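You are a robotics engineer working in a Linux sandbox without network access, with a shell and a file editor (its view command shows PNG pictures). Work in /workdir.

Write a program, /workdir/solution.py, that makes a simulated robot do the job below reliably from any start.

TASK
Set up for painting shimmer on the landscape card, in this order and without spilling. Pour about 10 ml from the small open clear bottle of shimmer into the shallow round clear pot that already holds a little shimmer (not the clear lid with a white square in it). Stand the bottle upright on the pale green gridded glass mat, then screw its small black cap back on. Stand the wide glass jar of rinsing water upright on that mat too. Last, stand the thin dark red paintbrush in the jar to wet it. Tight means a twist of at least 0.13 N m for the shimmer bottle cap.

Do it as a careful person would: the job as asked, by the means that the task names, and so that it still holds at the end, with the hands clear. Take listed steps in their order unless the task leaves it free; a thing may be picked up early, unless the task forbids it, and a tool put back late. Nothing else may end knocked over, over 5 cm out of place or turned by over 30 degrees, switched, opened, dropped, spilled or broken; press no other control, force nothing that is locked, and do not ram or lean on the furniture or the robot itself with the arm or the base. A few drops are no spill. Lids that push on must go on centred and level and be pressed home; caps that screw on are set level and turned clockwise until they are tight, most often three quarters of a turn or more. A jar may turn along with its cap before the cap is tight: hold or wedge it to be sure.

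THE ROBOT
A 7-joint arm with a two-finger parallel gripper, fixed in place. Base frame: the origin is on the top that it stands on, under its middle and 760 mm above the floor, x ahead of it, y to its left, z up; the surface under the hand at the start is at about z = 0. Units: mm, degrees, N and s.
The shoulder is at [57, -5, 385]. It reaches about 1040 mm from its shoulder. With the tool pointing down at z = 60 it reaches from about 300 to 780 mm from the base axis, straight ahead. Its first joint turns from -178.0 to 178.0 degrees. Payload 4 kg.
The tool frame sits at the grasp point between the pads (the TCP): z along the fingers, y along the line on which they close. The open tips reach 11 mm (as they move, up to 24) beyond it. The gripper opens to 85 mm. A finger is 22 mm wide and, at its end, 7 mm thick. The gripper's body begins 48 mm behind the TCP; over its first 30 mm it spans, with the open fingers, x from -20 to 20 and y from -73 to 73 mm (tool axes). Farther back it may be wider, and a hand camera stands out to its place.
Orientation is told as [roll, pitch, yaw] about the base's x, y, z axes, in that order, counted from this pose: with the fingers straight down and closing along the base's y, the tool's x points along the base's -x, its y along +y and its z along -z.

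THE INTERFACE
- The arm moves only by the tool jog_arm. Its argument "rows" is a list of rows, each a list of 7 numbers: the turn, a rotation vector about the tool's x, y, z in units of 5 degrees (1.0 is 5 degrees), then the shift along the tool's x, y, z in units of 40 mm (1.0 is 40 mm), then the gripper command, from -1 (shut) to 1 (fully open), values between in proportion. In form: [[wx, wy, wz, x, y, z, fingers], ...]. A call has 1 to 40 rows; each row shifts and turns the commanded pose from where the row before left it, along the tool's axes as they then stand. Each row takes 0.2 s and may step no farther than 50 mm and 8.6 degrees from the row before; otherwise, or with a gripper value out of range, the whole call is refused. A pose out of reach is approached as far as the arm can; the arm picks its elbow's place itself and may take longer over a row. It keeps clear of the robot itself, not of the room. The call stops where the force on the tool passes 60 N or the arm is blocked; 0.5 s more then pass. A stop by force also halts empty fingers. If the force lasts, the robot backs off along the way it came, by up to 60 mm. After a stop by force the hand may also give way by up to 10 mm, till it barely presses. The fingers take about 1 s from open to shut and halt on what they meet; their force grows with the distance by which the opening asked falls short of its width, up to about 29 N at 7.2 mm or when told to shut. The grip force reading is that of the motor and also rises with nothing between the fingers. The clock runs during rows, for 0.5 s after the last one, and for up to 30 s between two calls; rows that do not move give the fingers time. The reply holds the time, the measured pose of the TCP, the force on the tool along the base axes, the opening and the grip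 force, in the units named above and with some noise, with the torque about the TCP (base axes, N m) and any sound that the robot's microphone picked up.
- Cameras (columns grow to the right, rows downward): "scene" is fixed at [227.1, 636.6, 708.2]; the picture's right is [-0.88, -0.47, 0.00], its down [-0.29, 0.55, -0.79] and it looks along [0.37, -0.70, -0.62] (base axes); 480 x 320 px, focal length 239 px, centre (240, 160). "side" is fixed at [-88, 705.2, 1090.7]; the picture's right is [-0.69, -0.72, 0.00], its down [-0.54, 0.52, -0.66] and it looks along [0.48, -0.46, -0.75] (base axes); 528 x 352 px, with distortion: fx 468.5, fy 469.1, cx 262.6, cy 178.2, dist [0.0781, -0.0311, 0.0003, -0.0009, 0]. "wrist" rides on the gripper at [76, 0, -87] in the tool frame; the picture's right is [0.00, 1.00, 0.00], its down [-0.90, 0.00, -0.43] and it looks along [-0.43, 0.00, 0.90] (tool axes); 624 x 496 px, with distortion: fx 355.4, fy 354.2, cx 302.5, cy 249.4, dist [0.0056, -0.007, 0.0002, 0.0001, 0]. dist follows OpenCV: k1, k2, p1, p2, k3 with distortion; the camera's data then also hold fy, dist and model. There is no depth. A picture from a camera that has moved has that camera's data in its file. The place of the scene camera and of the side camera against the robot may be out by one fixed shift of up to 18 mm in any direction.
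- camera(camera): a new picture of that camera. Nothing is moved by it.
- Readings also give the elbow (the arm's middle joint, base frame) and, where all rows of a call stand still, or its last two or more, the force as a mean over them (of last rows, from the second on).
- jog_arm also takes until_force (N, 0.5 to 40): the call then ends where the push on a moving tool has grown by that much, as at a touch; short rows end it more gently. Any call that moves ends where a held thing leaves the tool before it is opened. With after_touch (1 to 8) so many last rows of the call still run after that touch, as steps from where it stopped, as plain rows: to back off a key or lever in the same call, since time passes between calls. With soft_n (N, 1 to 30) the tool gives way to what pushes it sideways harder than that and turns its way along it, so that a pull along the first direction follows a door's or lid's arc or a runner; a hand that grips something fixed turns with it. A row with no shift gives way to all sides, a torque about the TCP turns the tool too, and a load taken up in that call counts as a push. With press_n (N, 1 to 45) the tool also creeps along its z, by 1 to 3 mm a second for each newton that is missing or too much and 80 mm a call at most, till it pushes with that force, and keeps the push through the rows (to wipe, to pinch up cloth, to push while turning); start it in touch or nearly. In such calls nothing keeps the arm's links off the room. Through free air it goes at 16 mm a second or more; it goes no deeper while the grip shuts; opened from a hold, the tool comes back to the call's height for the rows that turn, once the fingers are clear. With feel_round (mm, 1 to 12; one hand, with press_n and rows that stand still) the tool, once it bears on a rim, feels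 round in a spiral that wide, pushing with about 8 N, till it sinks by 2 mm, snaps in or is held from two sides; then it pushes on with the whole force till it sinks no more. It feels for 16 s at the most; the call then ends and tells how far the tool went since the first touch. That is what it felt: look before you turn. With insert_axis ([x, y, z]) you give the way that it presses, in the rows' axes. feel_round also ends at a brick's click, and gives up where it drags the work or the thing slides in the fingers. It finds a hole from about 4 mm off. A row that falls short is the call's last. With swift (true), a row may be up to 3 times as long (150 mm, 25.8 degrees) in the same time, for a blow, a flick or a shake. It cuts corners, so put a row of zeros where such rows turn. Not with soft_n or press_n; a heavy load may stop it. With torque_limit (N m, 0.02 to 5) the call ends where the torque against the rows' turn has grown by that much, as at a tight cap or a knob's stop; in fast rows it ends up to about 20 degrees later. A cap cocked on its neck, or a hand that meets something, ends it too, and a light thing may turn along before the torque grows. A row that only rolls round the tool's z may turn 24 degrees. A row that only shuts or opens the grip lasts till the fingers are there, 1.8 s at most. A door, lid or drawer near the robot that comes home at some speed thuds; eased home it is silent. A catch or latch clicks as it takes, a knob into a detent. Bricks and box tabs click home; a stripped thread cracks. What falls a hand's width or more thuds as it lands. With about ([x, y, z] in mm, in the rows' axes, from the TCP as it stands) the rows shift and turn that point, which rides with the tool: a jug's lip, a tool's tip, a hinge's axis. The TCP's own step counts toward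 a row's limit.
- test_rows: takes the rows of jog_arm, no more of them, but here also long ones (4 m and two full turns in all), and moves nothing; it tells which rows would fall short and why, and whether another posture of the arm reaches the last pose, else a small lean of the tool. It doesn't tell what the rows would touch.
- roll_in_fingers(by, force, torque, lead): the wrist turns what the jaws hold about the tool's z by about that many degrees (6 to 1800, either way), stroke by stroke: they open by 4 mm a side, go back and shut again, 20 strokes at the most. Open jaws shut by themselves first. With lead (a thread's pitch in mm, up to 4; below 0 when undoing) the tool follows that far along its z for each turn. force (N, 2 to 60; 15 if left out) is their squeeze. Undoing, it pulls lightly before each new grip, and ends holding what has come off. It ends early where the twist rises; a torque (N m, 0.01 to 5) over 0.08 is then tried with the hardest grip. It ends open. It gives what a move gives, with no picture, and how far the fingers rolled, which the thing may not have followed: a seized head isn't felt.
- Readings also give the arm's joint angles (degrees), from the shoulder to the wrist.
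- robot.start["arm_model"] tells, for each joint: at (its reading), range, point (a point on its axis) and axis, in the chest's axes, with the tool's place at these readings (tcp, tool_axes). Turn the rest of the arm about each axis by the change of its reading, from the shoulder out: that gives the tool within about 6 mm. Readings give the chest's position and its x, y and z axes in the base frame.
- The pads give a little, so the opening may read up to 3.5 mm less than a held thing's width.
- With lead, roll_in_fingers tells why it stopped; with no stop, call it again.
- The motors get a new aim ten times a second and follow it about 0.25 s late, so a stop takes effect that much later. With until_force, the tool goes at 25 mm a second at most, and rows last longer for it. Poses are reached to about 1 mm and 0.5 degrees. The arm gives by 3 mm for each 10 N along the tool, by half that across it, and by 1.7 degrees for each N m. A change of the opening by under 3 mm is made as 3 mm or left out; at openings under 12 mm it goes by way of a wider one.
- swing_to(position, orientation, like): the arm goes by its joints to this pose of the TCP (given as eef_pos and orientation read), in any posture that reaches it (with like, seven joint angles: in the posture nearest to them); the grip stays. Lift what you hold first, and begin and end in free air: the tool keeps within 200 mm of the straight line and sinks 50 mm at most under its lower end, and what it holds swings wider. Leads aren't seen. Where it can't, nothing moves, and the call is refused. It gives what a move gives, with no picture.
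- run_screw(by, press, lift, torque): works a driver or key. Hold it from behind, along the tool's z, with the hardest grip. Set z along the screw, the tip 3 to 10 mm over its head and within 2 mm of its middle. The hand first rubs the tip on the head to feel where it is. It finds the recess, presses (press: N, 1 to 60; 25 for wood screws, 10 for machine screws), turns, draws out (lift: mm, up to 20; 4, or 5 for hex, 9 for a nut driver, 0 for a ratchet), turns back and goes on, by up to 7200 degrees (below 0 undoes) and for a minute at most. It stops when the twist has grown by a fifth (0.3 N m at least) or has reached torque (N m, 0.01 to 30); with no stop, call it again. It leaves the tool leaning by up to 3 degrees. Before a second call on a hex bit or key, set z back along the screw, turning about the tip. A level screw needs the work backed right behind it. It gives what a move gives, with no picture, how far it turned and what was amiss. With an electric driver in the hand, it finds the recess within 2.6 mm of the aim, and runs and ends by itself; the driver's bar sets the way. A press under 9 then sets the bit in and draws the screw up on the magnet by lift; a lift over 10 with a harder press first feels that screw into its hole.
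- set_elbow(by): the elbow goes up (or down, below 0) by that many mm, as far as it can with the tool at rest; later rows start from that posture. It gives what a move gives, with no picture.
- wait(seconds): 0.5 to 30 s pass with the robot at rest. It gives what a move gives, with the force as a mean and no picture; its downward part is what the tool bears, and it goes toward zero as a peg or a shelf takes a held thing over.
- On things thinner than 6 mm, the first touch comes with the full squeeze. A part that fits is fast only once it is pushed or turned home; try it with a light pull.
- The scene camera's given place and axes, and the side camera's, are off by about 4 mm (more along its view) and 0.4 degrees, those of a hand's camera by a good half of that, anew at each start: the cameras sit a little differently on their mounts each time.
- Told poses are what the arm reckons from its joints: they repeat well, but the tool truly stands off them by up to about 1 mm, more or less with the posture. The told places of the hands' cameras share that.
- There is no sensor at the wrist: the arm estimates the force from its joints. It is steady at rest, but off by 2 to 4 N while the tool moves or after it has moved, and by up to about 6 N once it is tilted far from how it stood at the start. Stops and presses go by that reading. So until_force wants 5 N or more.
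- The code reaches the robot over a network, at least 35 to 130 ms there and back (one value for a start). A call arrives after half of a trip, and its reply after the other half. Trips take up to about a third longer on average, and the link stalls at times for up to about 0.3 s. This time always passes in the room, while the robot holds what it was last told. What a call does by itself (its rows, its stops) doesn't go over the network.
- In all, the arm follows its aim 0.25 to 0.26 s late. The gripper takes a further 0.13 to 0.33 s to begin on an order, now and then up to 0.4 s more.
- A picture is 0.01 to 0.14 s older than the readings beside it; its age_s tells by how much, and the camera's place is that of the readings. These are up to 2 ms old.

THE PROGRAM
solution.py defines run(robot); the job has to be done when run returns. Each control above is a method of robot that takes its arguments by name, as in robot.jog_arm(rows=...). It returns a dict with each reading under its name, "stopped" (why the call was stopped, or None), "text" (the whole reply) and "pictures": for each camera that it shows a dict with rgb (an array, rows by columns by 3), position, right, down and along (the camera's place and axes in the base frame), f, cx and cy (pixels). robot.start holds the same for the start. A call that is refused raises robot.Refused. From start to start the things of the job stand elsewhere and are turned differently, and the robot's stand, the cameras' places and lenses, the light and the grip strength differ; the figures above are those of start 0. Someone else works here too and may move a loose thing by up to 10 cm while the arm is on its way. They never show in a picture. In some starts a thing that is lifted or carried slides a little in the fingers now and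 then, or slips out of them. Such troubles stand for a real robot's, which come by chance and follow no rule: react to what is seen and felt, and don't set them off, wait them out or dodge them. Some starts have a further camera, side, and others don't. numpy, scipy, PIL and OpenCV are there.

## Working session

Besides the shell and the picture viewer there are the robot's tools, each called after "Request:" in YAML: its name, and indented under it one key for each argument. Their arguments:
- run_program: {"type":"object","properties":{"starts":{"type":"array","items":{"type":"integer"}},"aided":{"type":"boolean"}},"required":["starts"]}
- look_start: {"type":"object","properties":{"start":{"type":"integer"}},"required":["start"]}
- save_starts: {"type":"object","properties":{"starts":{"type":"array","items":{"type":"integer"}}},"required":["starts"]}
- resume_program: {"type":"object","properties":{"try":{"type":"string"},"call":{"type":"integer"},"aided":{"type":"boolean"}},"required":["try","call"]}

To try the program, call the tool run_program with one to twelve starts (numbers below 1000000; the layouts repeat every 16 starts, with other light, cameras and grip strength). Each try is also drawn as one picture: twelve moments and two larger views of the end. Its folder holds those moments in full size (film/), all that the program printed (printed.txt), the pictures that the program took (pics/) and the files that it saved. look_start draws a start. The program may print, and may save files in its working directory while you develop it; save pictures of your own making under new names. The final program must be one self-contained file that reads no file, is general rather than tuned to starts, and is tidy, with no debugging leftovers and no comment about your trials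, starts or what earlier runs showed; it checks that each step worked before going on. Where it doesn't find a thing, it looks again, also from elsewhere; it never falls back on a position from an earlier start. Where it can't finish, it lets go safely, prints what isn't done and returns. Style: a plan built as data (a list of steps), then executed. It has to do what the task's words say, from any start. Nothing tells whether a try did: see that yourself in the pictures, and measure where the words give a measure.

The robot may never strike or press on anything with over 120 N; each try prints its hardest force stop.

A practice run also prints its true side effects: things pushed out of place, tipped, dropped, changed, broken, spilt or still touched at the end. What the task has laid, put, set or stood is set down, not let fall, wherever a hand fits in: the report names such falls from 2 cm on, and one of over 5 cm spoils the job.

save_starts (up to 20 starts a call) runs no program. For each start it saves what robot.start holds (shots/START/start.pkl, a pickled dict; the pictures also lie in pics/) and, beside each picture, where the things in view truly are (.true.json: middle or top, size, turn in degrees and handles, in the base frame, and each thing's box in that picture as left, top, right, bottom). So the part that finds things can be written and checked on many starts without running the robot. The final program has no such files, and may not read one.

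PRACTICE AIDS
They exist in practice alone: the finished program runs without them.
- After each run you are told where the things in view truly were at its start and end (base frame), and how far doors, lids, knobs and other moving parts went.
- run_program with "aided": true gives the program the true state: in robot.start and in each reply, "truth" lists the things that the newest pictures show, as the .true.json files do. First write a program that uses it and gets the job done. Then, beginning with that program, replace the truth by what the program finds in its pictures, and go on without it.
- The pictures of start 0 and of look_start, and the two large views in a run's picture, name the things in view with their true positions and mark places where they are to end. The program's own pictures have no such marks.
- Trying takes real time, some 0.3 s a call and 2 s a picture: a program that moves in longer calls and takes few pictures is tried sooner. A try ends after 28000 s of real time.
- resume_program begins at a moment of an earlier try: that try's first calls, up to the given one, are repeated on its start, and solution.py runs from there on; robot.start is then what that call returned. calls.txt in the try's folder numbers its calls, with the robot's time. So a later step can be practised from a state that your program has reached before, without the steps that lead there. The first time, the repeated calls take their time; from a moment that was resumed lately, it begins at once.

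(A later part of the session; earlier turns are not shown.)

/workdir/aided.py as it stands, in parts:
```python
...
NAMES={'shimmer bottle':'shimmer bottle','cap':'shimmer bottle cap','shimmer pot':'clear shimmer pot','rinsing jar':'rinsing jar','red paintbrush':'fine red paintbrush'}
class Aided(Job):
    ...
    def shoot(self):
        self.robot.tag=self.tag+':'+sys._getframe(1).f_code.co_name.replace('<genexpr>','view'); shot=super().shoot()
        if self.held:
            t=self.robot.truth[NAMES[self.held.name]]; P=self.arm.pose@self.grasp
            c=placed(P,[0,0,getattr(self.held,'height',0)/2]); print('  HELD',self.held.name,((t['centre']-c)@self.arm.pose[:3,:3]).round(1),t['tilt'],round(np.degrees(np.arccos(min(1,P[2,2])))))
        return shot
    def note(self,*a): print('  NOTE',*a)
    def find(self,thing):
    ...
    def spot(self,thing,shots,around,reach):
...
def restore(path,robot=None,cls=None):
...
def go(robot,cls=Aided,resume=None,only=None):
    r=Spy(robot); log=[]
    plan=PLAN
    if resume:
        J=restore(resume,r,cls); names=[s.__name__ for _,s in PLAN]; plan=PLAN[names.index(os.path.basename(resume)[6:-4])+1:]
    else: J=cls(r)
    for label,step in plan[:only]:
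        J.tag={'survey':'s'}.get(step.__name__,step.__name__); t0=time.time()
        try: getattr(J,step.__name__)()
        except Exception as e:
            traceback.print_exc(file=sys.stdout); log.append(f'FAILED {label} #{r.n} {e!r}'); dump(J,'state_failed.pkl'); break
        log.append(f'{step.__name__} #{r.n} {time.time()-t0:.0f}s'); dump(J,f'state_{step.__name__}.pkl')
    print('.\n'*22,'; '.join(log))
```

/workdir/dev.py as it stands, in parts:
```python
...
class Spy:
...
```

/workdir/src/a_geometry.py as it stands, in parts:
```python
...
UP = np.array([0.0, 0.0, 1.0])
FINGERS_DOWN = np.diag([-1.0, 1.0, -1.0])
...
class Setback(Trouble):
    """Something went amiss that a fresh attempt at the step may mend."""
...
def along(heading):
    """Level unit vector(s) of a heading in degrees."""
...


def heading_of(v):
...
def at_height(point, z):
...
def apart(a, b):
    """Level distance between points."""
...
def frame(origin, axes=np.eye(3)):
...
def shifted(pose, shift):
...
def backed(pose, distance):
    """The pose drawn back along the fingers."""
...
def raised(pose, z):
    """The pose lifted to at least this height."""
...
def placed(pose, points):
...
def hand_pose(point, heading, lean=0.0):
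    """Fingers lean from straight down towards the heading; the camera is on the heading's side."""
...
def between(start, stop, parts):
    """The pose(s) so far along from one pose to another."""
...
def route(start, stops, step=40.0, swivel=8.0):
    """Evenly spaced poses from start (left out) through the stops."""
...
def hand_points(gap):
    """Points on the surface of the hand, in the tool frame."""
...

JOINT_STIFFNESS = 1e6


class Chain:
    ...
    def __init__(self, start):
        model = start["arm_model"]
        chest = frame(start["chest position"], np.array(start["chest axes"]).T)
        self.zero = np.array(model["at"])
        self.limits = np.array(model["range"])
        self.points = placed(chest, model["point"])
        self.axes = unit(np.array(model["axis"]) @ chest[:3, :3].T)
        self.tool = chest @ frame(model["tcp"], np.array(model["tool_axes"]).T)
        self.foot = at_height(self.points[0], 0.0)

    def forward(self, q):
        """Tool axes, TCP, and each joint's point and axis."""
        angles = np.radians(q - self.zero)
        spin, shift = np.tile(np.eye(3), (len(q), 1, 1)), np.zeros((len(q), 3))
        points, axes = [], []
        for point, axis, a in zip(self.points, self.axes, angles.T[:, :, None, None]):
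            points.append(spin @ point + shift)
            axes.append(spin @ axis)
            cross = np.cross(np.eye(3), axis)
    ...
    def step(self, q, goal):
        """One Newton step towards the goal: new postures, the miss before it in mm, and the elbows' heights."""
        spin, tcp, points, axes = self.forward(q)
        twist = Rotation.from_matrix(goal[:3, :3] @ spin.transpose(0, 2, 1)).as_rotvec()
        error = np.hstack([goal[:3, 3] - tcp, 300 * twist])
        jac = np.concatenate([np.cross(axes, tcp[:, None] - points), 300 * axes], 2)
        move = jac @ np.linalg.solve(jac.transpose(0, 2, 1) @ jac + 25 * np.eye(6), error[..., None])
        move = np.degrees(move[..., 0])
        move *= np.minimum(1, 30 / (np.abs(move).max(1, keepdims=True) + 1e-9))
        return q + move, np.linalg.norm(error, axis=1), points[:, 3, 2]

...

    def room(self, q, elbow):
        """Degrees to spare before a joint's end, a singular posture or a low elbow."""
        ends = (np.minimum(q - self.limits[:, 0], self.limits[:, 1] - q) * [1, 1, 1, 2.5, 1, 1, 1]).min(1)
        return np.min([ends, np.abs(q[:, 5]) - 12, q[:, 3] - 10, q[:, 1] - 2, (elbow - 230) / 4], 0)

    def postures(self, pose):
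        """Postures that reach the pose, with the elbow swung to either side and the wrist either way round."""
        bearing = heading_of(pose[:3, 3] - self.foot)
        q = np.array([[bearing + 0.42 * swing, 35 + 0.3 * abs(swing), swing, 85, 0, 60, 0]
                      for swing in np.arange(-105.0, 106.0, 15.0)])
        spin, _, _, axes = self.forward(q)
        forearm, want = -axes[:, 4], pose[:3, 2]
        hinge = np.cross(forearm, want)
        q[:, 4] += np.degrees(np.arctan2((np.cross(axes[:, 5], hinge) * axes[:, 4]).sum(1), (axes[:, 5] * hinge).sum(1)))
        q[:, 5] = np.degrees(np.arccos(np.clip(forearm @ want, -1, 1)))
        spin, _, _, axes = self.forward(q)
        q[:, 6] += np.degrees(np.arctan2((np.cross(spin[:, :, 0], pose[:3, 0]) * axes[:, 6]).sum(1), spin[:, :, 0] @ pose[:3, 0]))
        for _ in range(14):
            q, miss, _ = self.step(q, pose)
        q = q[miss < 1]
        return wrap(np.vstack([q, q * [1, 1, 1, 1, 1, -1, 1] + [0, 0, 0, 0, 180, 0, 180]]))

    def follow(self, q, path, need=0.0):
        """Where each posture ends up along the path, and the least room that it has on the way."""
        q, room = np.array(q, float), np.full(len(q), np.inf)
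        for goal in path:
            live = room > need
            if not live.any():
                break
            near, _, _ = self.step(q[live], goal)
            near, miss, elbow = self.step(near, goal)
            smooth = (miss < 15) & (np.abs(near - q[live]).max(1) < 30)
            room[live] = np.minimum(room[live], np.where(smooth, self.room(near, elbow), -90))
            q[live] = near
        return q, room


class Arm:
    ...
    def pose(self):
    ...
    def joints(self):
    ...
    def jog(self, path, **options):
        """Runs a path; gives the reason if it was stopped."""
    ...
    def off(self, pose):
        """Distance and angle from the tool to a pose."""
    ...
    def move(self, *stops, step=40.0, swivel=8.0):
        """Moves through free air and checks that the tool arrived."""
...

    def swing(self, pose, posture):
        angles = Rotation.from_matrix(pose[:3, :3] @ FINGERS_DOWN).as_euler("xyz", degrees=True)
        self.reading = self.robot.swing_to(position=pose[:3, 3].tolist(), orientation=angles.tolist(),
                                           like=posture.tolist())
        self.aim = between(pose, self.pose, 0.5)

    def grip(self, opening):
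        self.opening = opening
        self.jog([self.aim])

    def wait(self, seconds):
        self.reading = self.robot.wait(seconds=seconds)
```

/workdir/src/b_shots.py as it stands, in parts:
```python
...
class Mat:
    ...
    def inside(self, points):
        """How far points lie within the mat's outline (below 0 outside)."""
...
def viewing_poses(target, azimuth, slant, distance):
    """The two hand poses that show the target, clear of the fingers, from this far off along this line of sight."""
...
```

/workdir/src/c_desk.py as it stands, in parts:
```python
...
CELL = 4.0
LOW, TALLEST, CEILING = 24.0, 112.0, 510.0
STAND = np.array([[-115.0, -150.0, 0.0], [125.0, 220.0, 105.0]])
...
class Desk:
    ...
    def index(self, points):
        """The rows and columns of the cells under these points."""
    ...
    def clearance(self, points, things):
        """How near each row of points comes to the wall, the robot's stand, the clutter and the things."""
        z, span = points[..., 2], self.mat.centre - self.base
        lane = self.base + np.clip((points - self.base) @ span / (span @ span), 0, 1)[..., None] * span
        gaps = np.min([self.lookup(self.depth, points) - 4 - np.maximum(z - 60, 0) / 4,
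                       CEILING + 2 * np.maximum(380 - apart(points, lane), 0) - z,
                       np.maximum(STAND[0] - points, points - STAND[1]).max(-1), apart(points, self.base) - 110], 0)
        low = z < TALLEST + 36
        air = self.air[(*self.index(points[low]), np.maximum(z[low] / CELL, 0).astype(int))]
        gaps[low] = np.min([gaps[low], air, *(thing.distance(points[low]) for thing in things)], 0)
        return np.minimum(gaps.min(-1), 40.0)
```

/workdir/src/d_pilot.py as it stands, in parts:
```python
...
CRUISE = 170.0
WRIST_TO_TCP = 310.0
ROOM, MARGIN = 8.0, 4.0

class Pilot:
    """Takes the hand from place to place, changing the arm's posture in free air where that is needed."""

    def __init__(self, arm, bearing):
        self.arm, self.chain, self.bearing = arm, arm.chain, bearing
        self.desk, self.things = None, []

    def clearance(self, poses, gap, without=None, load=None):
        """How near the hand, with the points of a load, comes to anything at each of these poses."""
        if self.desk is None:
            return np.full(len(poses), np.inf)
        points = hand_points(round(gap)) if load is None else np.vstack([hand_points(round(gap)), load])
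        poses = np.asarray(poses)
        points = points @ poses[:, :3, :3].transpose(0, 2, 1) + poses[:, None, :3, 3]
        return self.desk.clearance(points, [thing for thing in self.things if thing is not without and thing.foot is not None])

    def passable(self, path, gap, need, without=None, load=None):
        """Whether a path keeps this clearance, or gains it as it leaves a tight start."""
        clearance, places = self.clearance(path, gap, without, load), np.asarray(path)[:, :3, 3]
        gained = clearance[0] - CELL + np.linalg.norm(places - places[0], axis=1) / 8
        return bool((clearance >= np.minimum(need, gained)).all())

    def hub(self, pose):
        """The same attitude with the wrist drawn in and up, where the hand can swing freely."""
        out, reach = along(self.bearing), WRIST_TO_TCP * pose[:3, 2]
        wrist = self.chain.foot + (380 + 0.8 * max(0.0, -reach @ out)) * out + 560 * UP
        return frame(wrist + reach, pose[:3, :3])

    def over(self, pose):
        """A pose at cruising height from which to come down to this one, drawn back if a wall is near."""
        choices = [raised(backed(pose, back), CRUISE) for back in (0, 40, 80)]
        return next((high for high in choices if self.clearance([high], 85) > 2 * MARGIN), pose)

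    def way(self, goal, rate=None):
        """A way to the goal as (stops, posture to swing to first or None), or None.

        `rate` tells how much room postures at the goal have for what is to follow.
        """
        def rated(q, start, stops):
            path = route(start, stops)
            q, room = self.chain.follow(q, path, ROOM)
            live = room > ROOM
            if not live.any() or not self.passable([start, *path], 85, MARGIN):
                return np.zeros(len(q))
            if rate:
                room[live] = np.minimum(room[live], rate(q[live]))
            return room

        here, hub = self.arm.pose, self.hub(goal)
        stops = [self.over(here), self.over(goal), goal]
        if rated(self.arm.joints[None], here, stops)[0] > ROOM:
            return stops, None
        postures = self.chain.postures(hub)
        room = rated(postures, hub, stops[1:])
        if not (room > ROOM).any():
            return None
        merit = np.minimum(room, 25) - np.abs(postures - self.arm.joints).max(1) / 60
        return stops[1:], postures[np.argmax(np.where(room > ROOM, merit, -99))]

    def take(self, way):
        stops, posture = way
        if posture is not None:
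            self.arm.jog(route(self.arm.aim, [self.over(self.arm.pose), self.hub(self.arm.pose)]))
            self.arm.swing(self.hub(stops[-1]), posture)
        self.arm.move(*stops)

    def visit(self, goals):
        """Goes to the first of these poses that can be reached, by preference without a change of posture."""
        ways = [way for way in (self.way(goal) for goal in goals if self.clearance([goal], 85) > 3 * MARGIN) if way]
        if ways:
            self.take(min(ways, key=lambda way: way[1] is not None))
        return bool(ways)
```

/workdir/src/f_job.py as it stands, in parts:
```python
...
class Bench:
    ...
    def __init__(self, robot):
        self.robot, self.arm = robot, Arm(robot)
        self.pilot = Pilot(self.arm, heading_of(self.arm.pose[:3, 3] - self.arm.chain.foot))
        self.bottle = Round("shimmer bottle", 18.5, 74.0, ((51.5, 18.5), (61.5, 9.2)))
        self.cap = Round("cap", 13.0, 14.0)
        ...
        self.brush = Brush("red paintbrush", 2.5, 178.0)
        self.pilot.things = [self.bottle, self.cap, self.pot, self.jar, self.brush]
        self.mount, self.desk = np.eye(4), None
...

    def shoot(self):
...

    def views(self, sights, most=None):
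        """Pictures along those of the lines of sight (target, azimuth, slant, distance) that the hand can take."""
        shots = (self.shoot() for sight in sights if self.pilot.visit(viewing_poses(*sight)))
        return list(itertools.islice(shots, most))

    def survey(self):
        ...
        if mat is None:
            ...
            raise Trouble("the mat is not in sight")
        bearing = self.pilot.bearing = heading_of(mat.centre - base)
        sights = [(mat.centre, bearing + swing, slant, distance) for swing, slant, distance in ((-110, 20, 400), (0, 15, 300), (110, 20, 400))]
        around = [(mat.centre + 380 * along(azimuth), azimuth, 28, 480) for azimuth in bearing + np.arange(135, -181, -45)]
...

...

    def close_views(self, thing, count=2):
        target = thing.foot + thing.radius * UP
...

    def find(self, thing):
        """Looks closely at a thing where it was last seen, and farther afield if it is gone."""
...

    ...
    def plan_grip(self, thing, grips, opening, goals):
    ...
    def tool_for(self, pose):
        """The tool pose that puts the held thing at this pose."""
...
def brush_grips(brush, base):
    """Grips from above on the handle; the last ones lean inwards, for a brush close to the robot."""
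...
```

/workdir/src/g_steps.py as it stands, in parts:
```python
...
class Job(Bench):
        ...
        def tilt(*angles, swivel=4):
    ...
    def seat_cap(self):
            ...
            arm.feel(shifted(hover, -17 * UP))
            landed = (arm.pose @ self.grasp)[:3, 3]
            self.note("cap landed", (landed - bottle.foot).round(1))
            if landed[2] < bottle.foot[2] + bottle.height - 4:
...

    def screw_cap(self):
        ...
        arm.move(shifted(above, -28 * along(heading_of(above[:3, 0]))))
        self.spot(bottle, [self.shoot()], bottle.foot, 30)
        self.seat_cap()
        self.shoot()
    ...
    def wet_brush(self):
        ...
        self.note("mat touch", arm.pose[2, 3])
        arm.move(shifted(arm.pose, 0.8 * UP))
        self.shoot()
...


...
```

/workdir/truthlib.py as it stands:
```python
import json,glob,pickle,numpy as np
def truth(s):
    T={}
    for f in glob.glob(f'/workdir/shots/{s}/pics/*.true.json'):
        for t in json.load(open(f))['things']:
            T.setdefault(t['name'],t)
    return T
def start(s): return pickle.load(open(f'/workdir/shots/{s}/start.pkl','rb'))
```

```bash
cd /workdir && for s in 0 1 2; do echo == $s; grep -E "NOTE|HELD|MOVED" runs/020_start$s/printed.txt | tr '\n' ';' | sed 's/  / /g; s/shimmer //g; s/HELD//g; s/NOTE//g'; echo; done; grep -E "^#" runs/020_start4/printed.txt | tail -7 | cut -c1-200; grep -E "^#" runs/020_start2/printed.txt | sed -n 78,120p | cut -c1-170; tail -3 runs/020_start2/calls.txt | cut -c1-400;  tail -2 runs/020_start0/calls.txt | cut -c1-400
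```

```text
== 0
  bottle [-0.  0.1 -0. ] 0 0;  bottle [ 0.1 -0.1 0.4] 0 0;  bottle [-0.6 -0. -0.3] 30 30;  bottle [-0.4 -0.5 -0.3] 50 50;  last tilt 83.62900000000002;  bottle [-0.6 -0.  0.1] 84 84;  bottle [-0.5 0.  0.3] 84 84;  bottle [-0.3 -0.2 -1. ] 0 0;  cap [-0.9 0.6 -0. ] 0 0;  cap [-1.  0. -0.3] 0 0;  cap [-1.3 0.2 0.1] 0 0;  cap landed [ 0.7 0.7 74. ];  cap landed [-1. -0.8 73.9];  cap landed [-0.1 -0. 66.1];  cap [-1.  0.  0.1] 0 0;  cap [-1.9 0.4 -1.3] 0 0;  cap turned 63.600139735628105;  cap [-0.2 1.3 2.3] 0 0;  cap turned 63.303376574823645;  cap top 101.6;  rinsing jar [-0. -0.3 -0. ] 0 0;
== 1
  bottle [-0.  0.2 -0. ] 0 0;  bottle [-0.2 0.4 0.1] 0 0;  bottle [ 0.1 -0.  0.7] 30 30;  bottle [-0.2 0.6 0.2] 50 50;  last tilt 80.23499999999999;  bottle [0.4 0.5 0.4] 80 80;  bottle [0.4 0.5 0.4] 80 80;  bottle [-0.1 -0.1 -0.8] 0 0;  cap [ 0. -0. -0.] 0 0;  cap [-0.2 -0.3 -0.1] 0 0;  cap [ 0.3 -0.2 0.5] 0 0;  cap landed [ 0.3 0.8 74.1];  cap landed [-0.2 -1.4 74.2];  cap landed [-1.3 -0.4 66.2];  cap [ 0.4 -0.3 0.2] 0 0;  cap [ 0.5 -1.4 0.1] 0 0;  cap turned 63.5029619282695;  cap [-2.2 -0.8 2.2] 0 0;  cap turned 62.0032049327431;  cap top 101.1;  rinsing jar [0. 0.2 0. ] 0 0;  mat touch 29.3;  red paintbrush [-0.4 -0.8 0.5] 11 0;
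== 2
  bottle [0.4 0.6 0.6] 0 0;  bottle [-2.6 0.7 1.9] 0 0;  bottle [-3.3 -0.2 2. ] 30 30;  bottle [-3.1 -0.5 2.3] 50 50;  last tilt 84.12300000000002;  bottle [-4.4 0.1 2.3] 84 84;  bottle [-3.6 0.3 2.1] 84 84;  bottle [-2.6 0.7 2.8] 0 0;  cap [-0.  0.9 0. ] 0 0;  cap [ 0.6 0.7 -2.4] 0 0;  cap [ 0.7 0.1 -4.2] 0 0;  cap landed [ 0.2 0. 69.2];  cap [ 0.7 0.1 -4.8] 0 0;  cap [-2.2 0.8 -5.8] 21 1;  cap turned 65.89826830634328;  cap [-1.4 1.  0.7] 17 1;  cap turned 64.3984753634994;  cap top 98.3;MOVED bottle [289. 351.  5.] [286. 384.  5.];  rinsing jar [-0.1 1.4 -0.1] 0 0;
#21 jog_arm  8 t 41.3 [364.8, 228.3, 364.8] [0.0, -15.3, -70.5] F [1.6, 0.6, 0.5] M [-0.02, 0.29, -0.02] gap 85.2 0.1 q [1, 39, -79, 95, 45, 93, 24]
#22 camera wrist s:view
#23 jog_arm  13 t 47.1 [385.3, 510.8, 195.5] [-0.1, -5.5, 14.8] F [2.0, -0.1, 0.2] M [0.02, 0.13, -0.04] gap 85.2 0.1 q [31, 71, -77, 71, 73, 84, 96]
#24 camera wrist pour/pot:view
#25 jog_arm  13 t 50.6 [420.0, 419.3, 162.7] [0.0, 30.8, -65.4] F [2.1, -1.1, 1.9] M [-0.2, 0.16, 0.06] gap 85.2 0.0 q [-3, 78, -81, 92, 61, 54, 35]
#26 camera wrist pour/pot:view
#27 jog_arm  13 t 53.4 [458.6, 332.3, 168.5] [8.2, 11.9, -39.4] F [1.0, 0.4, 1.5] M [-0.31, -0.05, -0.14] gap 85.2 0.1 q [-6, 72, -80, 94, 67, 66, 56] the forearm leant on something, up to 53 N hardes
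#78 jog_arm  1 t 178.7 [499.6, 30.8, 26.1] [-0.1, -0.1, -176.3] F [-0.6, -0.1, 0.6] M [0.03, -0.11, -0.05] gap 25.3 43.9 q [29, 60, 39, 108, -65, 37, 56] mean force: [-0.
#79 camera wrist screw_cap:screw_cap
#80 jog_arm  4 t 180.2 [499.2, 31.2, 45.9] [-0.1, -0.1, -176.3] F [-0.5, -0.5, -0.3] M [0.14, -0.08, 0.0] gap 25.3 44.0 q [30, 58, 40, 109, -62, 39, 54]
#81 jog_arm  28 t 186.4 [289.0, 350.6, 120.7] [0.0, -0.1, -176.3] F [0.4, -1.5, -0.5] M [0.22, -0.03, 0.16] gap 25.3 43.9 q [89, 49, 49, 113, -54, 45, -3]
#82 camera wrist screw_cap:screw_cap
#83 jog_arm  1 t 187.2 [260.9, 349.0, 120.9] [0.0, 0.0, -176.3] F [0.3, -0.8, 0.9] M [0.15, 0.0, 0.18] gap 25.3 43.6 q [92, 48, 49, 116, -55, 43, -5]
#84 camera wrist screw_cap:screw_cap
#85 jog_arm  8 t 189.4 [288.9, 350.6, 107.3] [0.0, -0.1, -176.3] F [-1.4, -0.1, 0.4] M [-0.1, -0.24, 0.01] gap 25.3 44.1 q [88, 50, 48, 113, -56, 43, -2]
#86 jog_arm {'until_force': 6.0} 6 t 190.9 [288.9, 351.0, 100.3] [0.0, -0.1, -176.3] F [0.2, -0.7, 1.5] M [0.04, -0.09, 0.04] gap 25.3 43.9 q [87, 51, 47, 113, -57, 42, -
#87 camera wrist screw_cap:screw_cap
#88 jog_arm  1 t 192.4 [288.9, 351.0, 100.2] [0.0, -0.1, -176.3] F [0.2, -0.5, 1.0] M [0.03, -0.08, 0.04] gap 45.3 0.0 q [87, 51, 47, 113, -57, 42, -1] mean force: [0.19,
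#89 jog_arm  1 t 193.1 [289.2, 350.3, 96.6] [0.0, -0.1, -176.3] F [0.2, 0.3, 1.4] M [-0.1, -0.14, 0.01] gap 45.3 0.0 q [87, 52, 46, 113, -58, 42, -1]
#90 jog_arm  21 t 197.9 [289.1, 350.4, 96.3] [0.4, 0.0, -8.4] F [0.6, -0.8, 0.5] M [0.12, 0.11, 0.04] gap 45.3 0.1 q [60, 43, 6, 113, -10, 24, 124]
#91 camera wrist screw_cap:screw_cap
#92 jog_arm  1 t 199.5 [289.0, 350.4, 96.3] [0.4, 0.0, -8.5] F [0.7, -0.6, 0.7] M [0.11, 0.11, 0.03] gap 26.5 43.7 q [60, 43, 6, 113, -10, 24, 124] mean force: [0.67, -0.
#93 jog_arm {'press_n': 12} 31 t 206.3 [289.4, 349.7, 92.9] [-0.1, -0.1, -158.6] F [0.5, -0.6, 10.3] M [-0.19, 0.11, 0.05] gap 26.0 43.8 q [82, 49, 38, 113, -52, 36, 12]
#94 jog_arm {'press_n': 12} 31 t 213.0 [288.9, 350.7, 92.8] [0.2, -0.1, 52.0] F [-2.3, 0.1, 11.4] M [0.19, -0.1, 0.2] gap 26.0 43.8 q [95, 60, 61, 114, -69, 54, -124]
#95 jog_arm {'press_n': 1} 6 t 214.8 [289.1, 350.1, 93.1] [0.2, -0.2, 51.5] F [-1.3, -0.3, 1.4] M [0.14, -0.12, 0.07] gap 26.0 43.2 q [95, 60, 61, 114, -69, 54, -124] mea
#96 jog_arm  1 t 215.9 [289.0, 350.2, 92.0] [0.2, -0.2, 51.5] F [-0.9, -1.0, -0.2] M [0.05, -0.05, 0.04] gap 44.9 0.0 q [94, 60, 61, 114, -70, 54, -124] mean force: [-1.1
#97 jog_arm  1 t 216.7 [289.2, 350.2, 96.4] [-0.2, -0.1, 51.5] F [-0.1, -1.5, -1.0] M [0.15, -0.01, 0.04] gap 44.9 0.1 q [95, 60, 61, 114, -68, 54, -125]
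#98 jog_arm  39 t 225.1 [289.2, 350.5, 95.9] [-0.3, -0.2, -16.7] F [0.1, -1.1, -0.7] M [0.27, -0.04, -0.04] gap 44.9 0.1 q [54, 44, -4, 112, 6, 25, 101]
#99 camera wrist screw_cap:screw_cap
#100 jog_arm  1 t 226.5 [289.2, 350.6, 96.1] [-0.2, -0.2, -16.8] F [0.0, -1.1, -0.2] M [0.31, -0.05, -0.04] gap 28.1 44.2 q [54, 43, -4, 112, 6, 25, 101] mean force: [0.0
#101 jog_arm {'press_n': 12} 31 t 233.3 [289.9, 349.5, 94.9] [0.3, -0.2, -167.0] F [-0.6, -0.6, 11.3] M [-0.04, -0.31, 0.03] gap 28.1 43.8 q [77, 46, 30, 113, -42, 32, -5
#102 jog_arm {'press_n': 1} 6 t 235.1 [289.2, 350.1, 95.7] [0.3, 0.0, -167.0] F [-0.9, -1.0, 1.4] M [0.09, -0.22, 0.0] gap 27.6 43.9 q [77, 46, 30, 113, -42, 32, -5] mean
#103 jog_arm  1 t 236.4 [289.2, 350.1, 95.6] [0.3, 0.0, -167.0] F [-1.0, -1.0, 1.4] M [0.08, -0.22, 0.01] gap 45.3 0.0 q [77, 46, 30, 113, -42, 32, -5] mean force: [-0.98
#104 jog_arm  3 t 237.8 [289.0, 350.5, 117.5] [0.3, 0.0, -167.0] F [-1.1, -0.2, -1.1] M [0.1, -0.17, -0.05] gap 45.3 0.2 q [79, 44, 32, 113, -40, 35, -7]
#105 jog_arm  24 t 243.1 [289.1, 350.0, 118.0] [-0.2, 0.0, 7.6] F [-1.0, -1.0, 0.0] M [0.05, -0.06, 0.07] gap 45.3 0.1 q [48, 41, -13, 111, 18, 29, 114]
#106 camera wrist screw_cap:screw_cap
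#107 jog_arm  1 t 244.8 [289.0, 350.0, 117.9] [-0.2, 0.0, 7.6] F [-1.1, -1.0, 0.0] M [0.04, -0.09, 0.08] gap 4.4 0.1 q [48, 41, -13, 111, 18, 29, 114] mean force: [-1.06,
#108 jog_arm {'until_force': 6.0} 6 t 246.7 [288.9, 350.3, 103.3] [-0.2, 0.0, 7.6] F [-0.3, -1.7, 2.6] M [0.13, -0.01, 0.0] gap 4.4 0.1 q [48, 43, -12, 112, 19, 27, 113] 
#109 jog_arm {'press_n': 20} 6 t 248.4 [288.9, 349.6, 102.3] [0.5, 0.1, 7.6] F [-0.5, -1.4, 19.4] M [0.38, -0.07, 0.01] gap 3.9 0.0 q [48, 43, -13, 112, 19, 26, 114] mean
#110 jog_arm {'press_n': 38} 6 t 250.2 [289.0, 349.5, 101.8] [0.8, 0.0, 7.6] F [0.8, -3.1, 39.7] M [0.57, 0.0, -0.04] gap 3.7 0.1 q [48, 43, -13, 113, 19, 26, 114] mean f
#111 camera wrist screw_cap:screw_cap
#112 jog_arm {'press_n': 38} 16 t 254.0 [285.0, 343.9, 81.0] [-1.2, 0.0, -32.6] F [-1.4, -1.1, 0.7] M [0.16, -0.2, 0.05] gap 4.4 0.0 q [55, 45, -3, 112, 5, 24, 86]
#113 camera wrist screw_cap:screw_cap
#114 jog_arm {'press_n': 38} 16 t 257.9 [293.0, 346.7, 62.2] [1.3, 0.8, -73.1] F [3.4, -6.7, 36.7] M [0.92, -0.87, -0.14] gap 4.4 0.7 q [59, 47, 4, 114, -10, 17, 60]
#115 camera wrist screw_cap:screw_cap
#116 jog_arm {'press_n': 20} 6 t 259.7 [291.0, 348.1, 63.3] [0.7, 0.4, -72.8] F [2.1, -3.8, 19.2] M [0.51, -0.39, 0.0] gap 4.4 0.1 q [59, 47, 4, 114, -10, 19, 60] mean fo
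#117 jog_arm {'press_n': 1} 6 t 261.4 [288.8, 349.0, 64.9] [-0.2, 0.0, -72.6] F [0.4, -1.2, 0.9] M [0.1, 0.01, 0.0] gap 4.4 0.1 q [60, 47, 4, 112, -10, 21, 60] mean force
#118 jog_arm  2 t 262.4 [288.6, 348.9, 74.4] [-0.3, 0.0, -72.7] F [-0.4, -1.1, -1.4] M [0.22, -0.04, 0.04] gap 4.4 0.0 q [60, 46, 5, 113, -9, 22, 60]
#119 jog_arm  3 t 263.7 [289.6, 349.1, 159.4] [-0.2, 0.0, -72.7] F [-0.7, 0.1, -1.2] M [-0.16, -0.06, -0.07] gap 4.4 0.0 q [61, 35, 6, 111, -7, 35, 57]
#120 jog_arm  1 t 265.5 [289.5, 349.1, 159.1] [-0.3, 0.0, -72.7] F [-0.7, 0.2, -1.3] M [-0.17, -0.06, -0.08] gap 84.9 0.1 q [61, 35, 6, 111, -7, 35, 57] mean force: [-0.6
156 357.2 s jog_arm
157 357.3 s camera
158 360.0 s jog_arm
152 343.8 s jog_arm
153 349.5 s jog_arm
```

View /workdir/runs/020_start4/film.png

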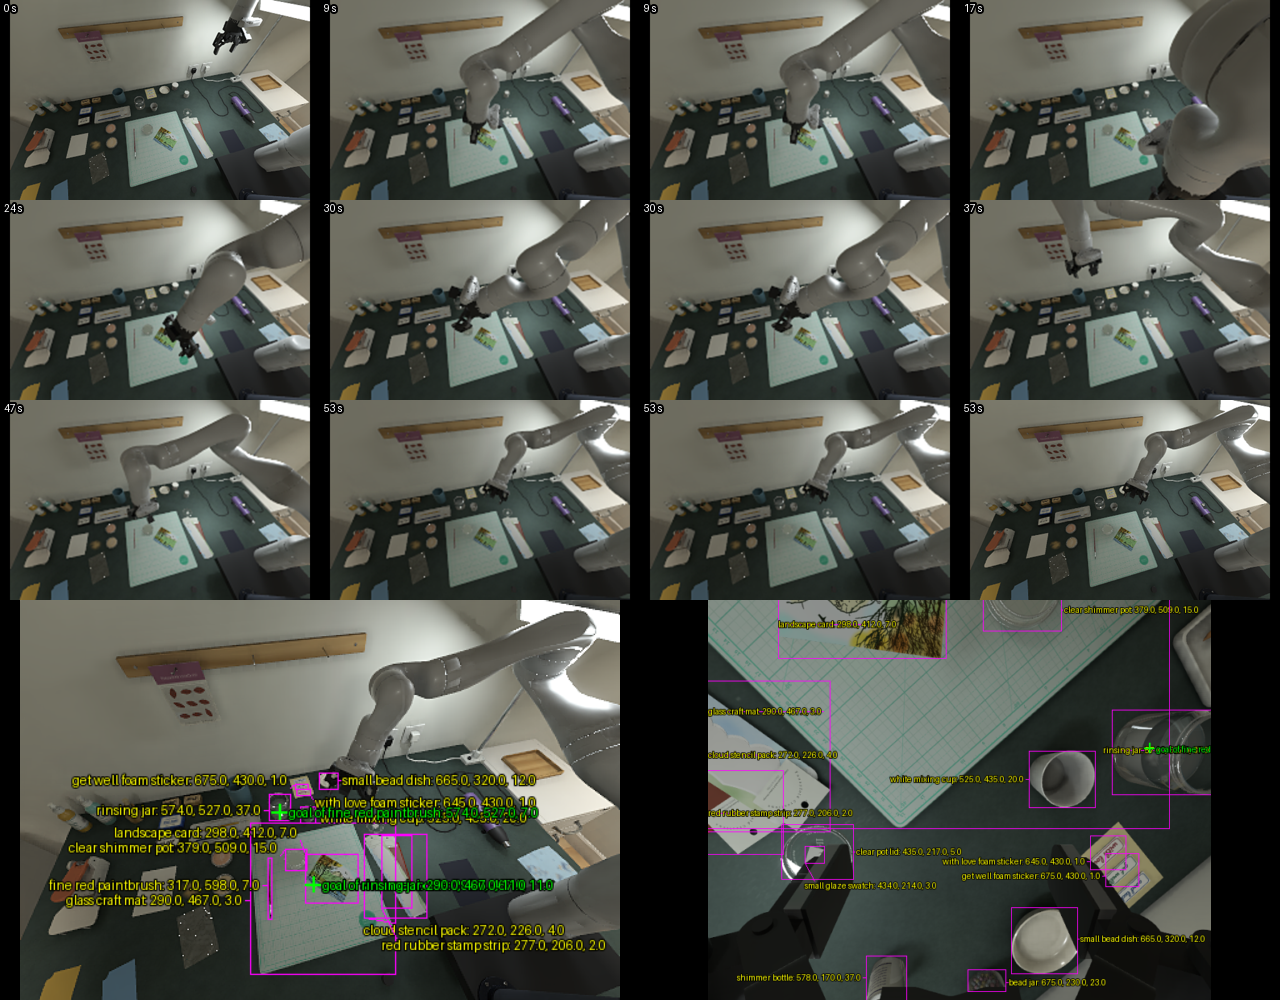

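```bash
cd /workdir && cat > t_swing.py <<'EOF'
from aided import *
from truthlib import *
import re
np.set_printoptions(precision=0,suppress=True,linewidth=200)
for s in (0,4,7,8,9,11):
    for n,t in truth(s).items():
        if 'lamp' in n and 'cord' not in n and 'plug' not in n: print(s,t)
def dev(C,q0,q1):
    Q=q0+(q1-q0)*np.linspace(0,1,30)[:,None]; _,p,_,_=C.forward(Q); d=p[-1]-p[0]
    t=np.clip((p-p[0])@d/max(d@d,1e-9),0,1); return np.linalg.norm(p-p[0]-t[:,None]*d,axis=1).max(), min(p[0,2],p[-1,2])-p[:,2].min()
for d in ('020_start0','020_start1','020_start2','020_start4','018_start3'):
    J=restore(f'runs/{d}/state_survey.pkl'); last=None
    for l in open(f'runs/{d}/printed.txt'):
        m=re.search(r' q (\[.*?\])',l)
        if m:
            q=np.array(eval(m[1]),float)
            if 'swing_to' in l: print(d,last,q,np.array(dev(J.arm.chain,last,q)))
            last=q
J=restore('runs/020_start2/state_failed.pkl'); b=J.brush
g,w=J.plan_grip(b,brush_grips(b,J.desk.base),22,J.dips); print(J.arm.joints,w[1],w[1] is not None and dev(J.arm.chain,J.arm.joints,w[1]))
EOF
python t_swing.py; grep -E "^#" runs/020_start0/printed.txt | tail -3 | cut -c1-200
```

```text
020_start0 [-19.  33. -55. 111. -20.  43.  94.] [ -28.   49.  -81.  111. -124.  -54.   -9.] [203.   0.]
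020_start0 [ -28.   53.  -85.  111. -109.  -52.  -35.] [ -5.  25. -34. 112. -64. -24.  64.] [42.  5.]
020_start0 [  -2.   25.  -29.  112. -129.  -43.  -91.] [ -26.   68. -100.  111. -106.  -68.  -19.] [72. 66.]
020_start0 [ -26.   42.  -72.  111. -129.  -66. -129.] [-28.  58. -90. 111.  60.  79.   4.] [356.   0.]
020_start0 [-25.  40. -68. 111.  71.  64.  74.] [ -26.   69. -101.  111. -106.  -68.  -18.] [269.  23.]
020_start0 [ -28.   58.  -91.  111. -150.  -35. -141.] [  72.   57.   96.  114. -108.   88.   98.] [327. 324.]
020_start0 [  72.   57.   96.  114. -108.   88.   99.] [-28.  48. -80. 111. -61. -31.  98.] [326. 306.]
020_start1 [  64.   21.   11.  113.  -25.   38. -114.] [101.  34.  67. 114. 129. -47.  48.] [186.   3.]
020_start1 [ 72.  22.  22. 113. 135. -36.  79.] [ 22.  29. -47. 111. -65. -25.  73.] [157.   0.]
020_start1 [  11.   70. -100.  107. -117.  -96.  124.] [ 19.  31. -51. 111.  37.  54.  75.] [366.   3.]
020_start1 [ 19.  31. -52. 111.  37.  54.  75.] [106.  44.  82. 114. -48.  67.  14.] [141.  68.]
020_start1 [ 69.  22.  18. 113.  24.  31. 114.] [100.  32.  64. 114. 115. -58. 104.] [164.   0.]
020_start1 [ 95.  28.  55. 114. 118. -50.  94.] [  8.  57. -89. 111.  87.  54. -54.] [152. 134.]
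020_start2 [ 24.  23. -22. 112. -51.  24.  88.] [   4.   31.  -52.  111. -137.  -40.  -40.] [113.   0.]
020_start2 [  -7.   53.  -85.  111. -128.  -48.    8.] [ 72.  25.  43. 113.  66. -24. -70.] [129.  58.]
020_start2 [ 85.  32.  64. 114. 154. -32. -20.] [  -6.   68. -100.  111. -106.  -67.  -19.] [240. 101.]
020_start2 [  -3.   39.  -67.  111. -132.  -60. -101.] [ 86.  34.  68. 114. -38.  58.   3.] [187.  63.]
020_start2 [ 49.  21.  11. 112.  28.  32. 109.] [  -6.   68. -100.  111. -106.  -67.  -19.] [166.  53.]
020_start2 [  -4.   74. -106.  111. -106.  -74.  -10.] [ 75.  26.  47. 114. -69.  56. 112.] [197. 171.]
020_start2 [ 64.  23.  30. 113. -84.  48. 115.] [ -3.  39. -67. 111.  48.  60.  84.] [165.  30.]
020_start2 [ -3.  39. -67. 111.  48.  60.  85.] [ 86.  34.  66. 114. 136. -57.  93.] [182.  59.]
020_start4 [  60.   22.   -6.  112.  -15.   36. -124.] [ 18.  46. -77. 111.  94.  47. -76.] [68. 47.]
018_start3 [ 59.  22.  16. 111.   1.  49.  72.] [ 10.  32. -54. 111.  34.  52. 147.] [32. 23.]
018_start3 [  49.   21.    3.  113.  -20.   37. -119.] [ 85.  28.  53. 114. 140. -39.  38.] [169.   3.]
018_start3 [ 59.  21.  16. 113. 137. -46. 100.] [ 94.  35.  70. 114. 107. -90. -43.] [32.  6.]
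018_start3 [ 52.  21.   6. 113. 142. -35.  80.] [ 12.  34. -52. 107.  31.  60. -13.] [177.   5.]
018_start3 [ 16.  27. -42. 112.  57.  48.  84.] [ 68.  22.  28. 113. 130. -42.  91.] [139.   0.]
018_start3 [ 75.  24.  38. 113. 128. -36.  73.] [ 86.  28.  54. 114.  99. -69. -58.] [20.  0.]
018_start3 [ 66.  22.  25. 113. 161. -45.  67.] [  86.   28.   54.  114.  151.  -53. -101.] [5. 4.]
018_start3 [ 42.  22.  -7. 112.  90. -44. -55.] [  4.  38. -65. 111.  69.  62.  75.] [99.  5.]
[ 86.  33.  66. 114. 138. -57.  92.] [  -4.   40.  -69.  111. -136.  -60.   86.] (np.float64(380.0015956345679), np.float64(11.195356029944037))
#151 jog_arm  6 t 343.0 [476.7, 68.6, 100.4] [-0.4, 60.0, -142.7] F [3.1, -2.3, 3.1] M [0.14, 0.93, 0.1] gap 85.1 0.0 q [-63, 89, -45, 141, 21, -43, 81]
#152 jog_arm  1 t 343.8 [477.1, 68.6, 100.3] [-0.4, 60.0, -142.6] F [3.2, -2.2, 3.3] M [0.13, 0.94, 0.09] gap 85.1 0.1 q [-63, 89, -45, 141, 21, -43, 81] mean force: [3.19, -2.37, 3.19]
#153 jog_arm  11 t 349.5 [629.4, 292.7, 404.0] [-0.4, 60.0, -142.7] F [3.2, -2.7, 3.0] M [-0.03, 1.0, 0.29] gap 85.1 0.1 q [-25, 73, -105, 111, -61, -62, 118]
```

```bash
cd /workdir && python - <<'EOF'
s=open('src/a_geometry.py').read()
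s=s.replace('''JOINT_STIFFNESS = 1e6
''','''JOINT_STIFFNESS, LINK_RADIUS, CEILING = 1e6, 55.0, 510.0
''')
s=s.replace('''        self.foot = at_height(self.points[0], 0.0)
''','''        self.foot = at_height(self.points[0], 0.0)
        self.lane = None

    def headroom(self, points):
        """Room above these points. Off the lane that leads from the robot to its work, a lamp may hang low."""
        if self.lane is None:
            return np.full(points.shape[:-1], np.inf)
        nearest = self.foot + np.clip((points - self.foot) @ self.lane / (self.lane @ self.lane), 0, 1)[..., None] * self.lane
        return CEILING + 2 * np.maximum(380 - apart(points, nearest), 0) - points[..., 2]
''')
s=s.replace('''the miss before it in mm, and the elbows' heights."""''','''the miss before it in mm, and the joints' points."""''').replace("np.linalg.norm(error, axis=1), points[:, 3, 2]","np.linalg.norm(error, axis=1), points")
old=s[s.index('    def room(self, q, elbow):'):s.index('    def postures(self')]
new='''    def room(self, q, points):
        """Degrees to spare before a joint's end, a singular posture, or a forearm that is too low or too high."""
        ends = (np.minimum(q - self.limits[:, 0], self.limits[:, 1] - q) * [1, 1, 1, 2.5, 1, 1, 1]).min(1)
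        forearm = np.linspace(points[:, 3], points[:, 5], 4)
        height = np.minimum(points[:, 3, 2] - 230, self.headroom(forearm).min(0) - LINK_RADIUS + 30)
        return np.min([ends, np.abs(q[:, 5]) - 12, q[:, 3] - 10, q[:, 1] - 2, height / 4], 0)

'''
s=s.replace(old,new).replace("near, miss, elbow = self.step(near, goal)","near, miss, points = self.step(near, goal)").replace("self.room(near, elbow)","self.room(near, points)")
old=s[s.index('    def swing(self, pose, posture):'):s.index('    def grip(self')]
new='''    def swing(self, pose, posture):
        """Changes to another posture; tells whether the robot found a way."""
        angles = Rotation.from_matrix(pose[:3, :3] @ FINGERS_DOWN).as_euler("xyz", degrees=True)
        try:
            self.reading = self.robot.swing_to(position=pose[:3, 3].tolist(), orientation=angles.tolist(),
                                               like=posture.tolist())
        except self.robot.Refused:
            return False
        self.aim = between(pose, self.pose, 0.5) if self.off(pose)[0] < 4 else self.pose
        return True

'''
s=s.replace(old,new)
open('src/a_geometry.py','w').write(s)

s=open('src/c_desk.py').read()
s=s.replace("LOW, TALLEST, CEILING = 24.0, 112.0, 510.0","LOW, TALLEST = 24.0, 112.0")
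s=s.replace('''        z, span = points[..., 2], self.mat.centre - self.base
        lane = self.base + np.clip((points - self.base) @ span / (span @ span), 0, 1)[..., None] * span
''','''        z = points[..., 2]
''').replace('''                       CEILING + 2 * np.maximum(380 - apart(points, lane), 0) - z,
''','')
open('src/c_desk.py','w').write(s)

s=open('src/d_pilot.py').read()
s=s[:s.index('class Pilot:')]+'''class Pilot:
    """Takes the hand from place to place, changing the arm's posture in free air where that is needed."""

    def __init__(self, arm, things):
        self.arm, self.chain, self.things = arm, arm.chain, things
        self.desk = None

    @property
    def bearing(self):
        return heading_of(self.arm.pose[:3, 3] - self.chain.foot if self.chain.lane is None else self.chain.lane)

    def clearance(self, poses, gap, without=None, load=None):
        """How near the hand, with the points of a load, comes to anything at each of these poses."""
        points = hand_points(round(gap)) if load is None else np.vstack([hand_points(round(gap)), load])
        poses = np.asarray(poses)
        points = points @ poses[:, :3, :3].transpose(0, 2, 1) + poses[:, None, :3, 3]
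        headroom = np.minimum(self.chain.headroom(points[:, ::9]).min(1), 40.0)
        if self.desk is None:
            return headroom
        others = [thing for thing in self.things if thing is not without and thing.foot is not None]
        return np.minimum(headroom, self.desk.clearance(points, others))

    def passable(self, path, gap, need, without=None, load=None):
        """Whether a path keeps this clearance, or gains it as it leaves a tight start."""
        clearance, places = self.clearance(path, gap, without, load), np.asarray(path)[:, :3, 3]
        gained = clearance[0] - CELL + np.linalg.norm(places - places[0], axis=1) / 8
        return bool((clearance >= np.minimum(need, gained)).all())

    def hub(self, pose):
        """The same attitude with the wrist drawn in and up, where the hand can swing freely."""
        out, reach = along(self.bearing), WRIST_TO_TCP * pose[:3, 2]
        wrist = self.chain.foot + (380 + 0.8 * max(0.0, -reach @ out)) * out + 560 * UP
        return frame(wrist + reach, pose[:3, :3])

    def over(self, pose):
        """A pose at cruising height from which to come down to this one, drawn back if a wall is near."""
        choices = [raised(backed(pose, back), CRUISE) for back in (0, 40, 80)]
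        return next((high for high in choices if self.clearance([high], 85) > 2 * MARGIN), pose)

    def way(self, goal, rate=None, direct=False):
        """A way to the goal as its stops and the postures, the best first, of which to take one first; or None.

        `rate` tells how much room postures at the goal have for what is to follow.
        """
        def rated(q, start, stops):
            path = route(start, stops)
            q, room = self.chain.follow(q, path, ROOM)
            live = room > ROOM
            if not live.any() or not self.passable([start, *path], 85, MARGIN):
                return np.zeros(len(q))
            if rate:
                room[live] = np.minimum(room[live], rate(q[live]))
            return room

        here, hub = self.arm.pose, self.hub(goal)
        stops = [self.over(here), self.over(goal), goal]
        if rated(self.arm.joints[None], here, stops)[0] > ROOM:
            return stops, []
        if direct:
            return None
        postures = self.chain.postures(hub)
        room = rated(postures, hub, stops[1:])
        merit = np.minimum(room, 25) - np.abs(postures - self.arm.joints).max(1) / 60 - np.abs(postures[:, 2]) / 25
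        postures = [postures[k] for k in np.argsort(-merit) if room[k] > ROOM]
        return (stops[1:], postures) if postures else None

    def take(self, way):
        stops, postures = way
        if postures:
            self.change_posture(self.hub(stops[-1]), postures)
        self.arm.move(*stops)

    def change_posture(self, hub, postures):
        """Draws the hand in and swings to one of the postures, by way of a plain one if no direct way is found."""
        arm = self.arm
        inward = route(arm.aim, [self.over(arm.pose), self.hub(arm.pose)])
        arm.jog(inward)
        plain = self.hub(hand_pose(np.zeros(3), self.bearing))
        detours = sorted(self.chain.postures(plain), key=lambda q: abs(q[2]))[:4]
        for detour in [None, *detours]:
            if (detour is None or arm.swing(plain, detour)) and any(arm.swing(hub, posture) for posture in postures[:5]):
                return
        raise Setback("the arm found no way to change its posture")

    def visit(self, goals, direct=False):
        """Goes to the first of these poses that can be reached, by preference without a change of posture."""
        goals = [goal for goal in goals if self.clearance([goal], 85) > 3 * MARGIN]
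        for plain in (True,) if direct else (True, False):
            for goal in goals:
                way = self.way(goal, direct=plain)
                if way:
                    self.take(way)
                    return True
        return False
'''
s=s.replace('''        inward = route(arm.aim, [self.over(arm.pose), self.hub(arm.pose)])
        arm.jog(inward)
''','''        arm.jog(route(arm.aim, [self.over(arm.pose), self.hub(arm.pose)]))
''')
open('src/d_pilot.py','w').write(s)

s=open('src/f_job.py').read()
s=s.replace('''        self.pilot = Pilot(self.arm, heading_of(self.arm.pose[:3, 3] - self.arm.chain.foot))
''','').replace('''        self.pilot.things = [self.bottle, self.cap, self.pot, self.jar, self.brush]''','''        self.pilot = Pilot(self.arm, [self.bottle, self.cap, self.pot, self.jar, self.brush])''')
s=s.replace('''        bearing = self.pilot.bearing = heading_of(mat.centre - base)
''','''        self.arm.chain.lane = at_height(mat.centre - base, 0.0)
        bearing = self.pilot.bearing
''')
old=s[s.index('    def close_views('):s.index('    def find(')]
new='''    def close_views(self, thing):
        """Two slanting pictures of a tall thing, or a steep one of a low thing, from where the arm gets to easily."""
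        target, tall = thing.foot + thing.radius * UP, isinstance(thing, Round) and thing.height > 50
        inward = heading_of(thing.foot - self.desk.mat.centre) if self.desk.mat.inside(thing.foot) < -20 else self.pilot.bearing
        shots, taken = [], []
        for direct, distance in ((True, 250), (False, 250), (False, 330)):
            for swing in (-50, 50, -25, 25, 0, -90, 90):
                if len(shots) <= tall and all(abs(swing - other) > 40 for other in taken):
                    if self.pilot.visit(viewing_poses(target, inward + swing, 38 if tall else 18, distance), direct):
                        shots.append(self.shoot())
                        taken.append(swing)
        return shots

'''
s=s.replace(old,new)
s=s.replace('''    def views(self, sights, most=None):''','''    def views(self, sights):''').replace('''        shots = (self.shoot() for sight in sights if self.pilot.visit(viewing_poses(*sight)))
        return list(itertools.islice(shots, most))''','''        return [self.shoot() for sight in sights if self.pilot.visit(viewing_poses(*sight))]''')
open('src/f_job.py','w').write(s)

s=open('src/g_steps.py').read()
s=s.replace('''            landed = (arm.pose @ self.grasp)[:3, 3]
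''','''            self.regrasp()
            landed = (arm.pose @ self.grasp)[:3, 3]
''').replace('''        self.spot(bottle, [self.shoot()], bottle.foot, 30)
''','''        self.spot(bottle, [self.regrasp()], bottle.foot, 30)
''').replace('''        self.shoot()
        tilt(30)''','''        self.regrasp()
        tilt(30)''').replace('''        self.shoot()
        tilt(62)''','''        self.regrasp()
        tilt(62)''').replace('''        self.shoot()
        arm.move(self.tool_for(dip[1]), step=10)''','''        self.regrasp()
        arm.move(self.tool_for(dip[1]), step=10)''').replace("arm.move(shifted(arm.pose, 0.8 * UP))","arm.move(shifted(arm.pose, 0.5 * UP))")
open('src/g_steps.py','w').write(s)
s=open('aided.py').read()
s=s.replace("    def note(self,*a)","""    def regrasp(self):
        shot=self.shoot(); t=self.robot.truth[NAMES[self.held.name]]; P=self.arm.pose@self.grasp
        d=(t['centre']-placed(P,[0,0,getattr(self.held,'height',0)/2]))@self.arm.pose[:3,:3]; d[1]=0
        if np.linalg.norm(d)>1.3: self.grasp[:3,3]+=d
        return shot
    def note(self,*a)""").replace("traceback.print_exc(file=sys.stdout);","traceback.print_exc(file=open('trace.txt','w'));").replace("print('.\\n'*22,","print('.\\n'*60,").replace("'<genexpr>'","'<listcomp>'")
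s=s.replace("print('.\\n'*60,'; '.join(log))","print('_'*2500); print('; '.join(log))")
open('aided.py','w').write(s)
EOF
cat > notes.sh <<'EOF'
for d in "$@"; do echo "== $d"; grep -E "NOTE|HELD|MOVED|leant|hear|sound" $d/printed.txt | cut -c1-150| tr '\n' ';' | sed 's/  / /g; s/shimmer //g; s/HELD//g; s/NOTE//g; s/  / /g'; echo; tail -1 $d/printed.txt; done
EOF
python -c "import aided"; tail -c 600 aided.py
```

```text
resume,r,cls); names=[s.__name__ for _,s in PLAN]; plan=PLAN[names.index(os.path.basename(resume)[6:-4])+1:]
    else: J=cls(r)
    for label,step in plan[:only]:
        J.tag={'survey':'s'}.get(step.__name__,step.__name__); t0=time.time()
        try: getattr(J,step.__name__)()
        except Exception as e:
            traceback.print_exc(file=open('trace.txt','w')); log.append(f'FAILED {label} #{r.n} {e!r}'); dump(J,'state_failed.pkl'); break
        log.append(f'{step.__name__} #{r.n} {time.time()-t0:.0f}s'); dump(J,f'state_{step.__name__}.pkl')
    print('_'*2500); print('; '.join(log))
```

```bash
cd /workdir && python - <<'EOF'
s=open('aided.py').read()
s=s.replace("    r=Spy(robot); log=[]\n","    r=Spy(robot); log=[]; out=sys.stdout; sys.stdout=open('log.txt','w',buffering=1)\n")
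s=s.replace("print('_'*2500); print('; '.join(log))","print('; '.join(log)); sys.stdout=out; print('; '.join(log))")
open('aided.py','w').write(s)
EOF
sed -i 's/printed.txt/log.txt/g' notes.sh; python -c "import aided"
```

```text
(no output)
```

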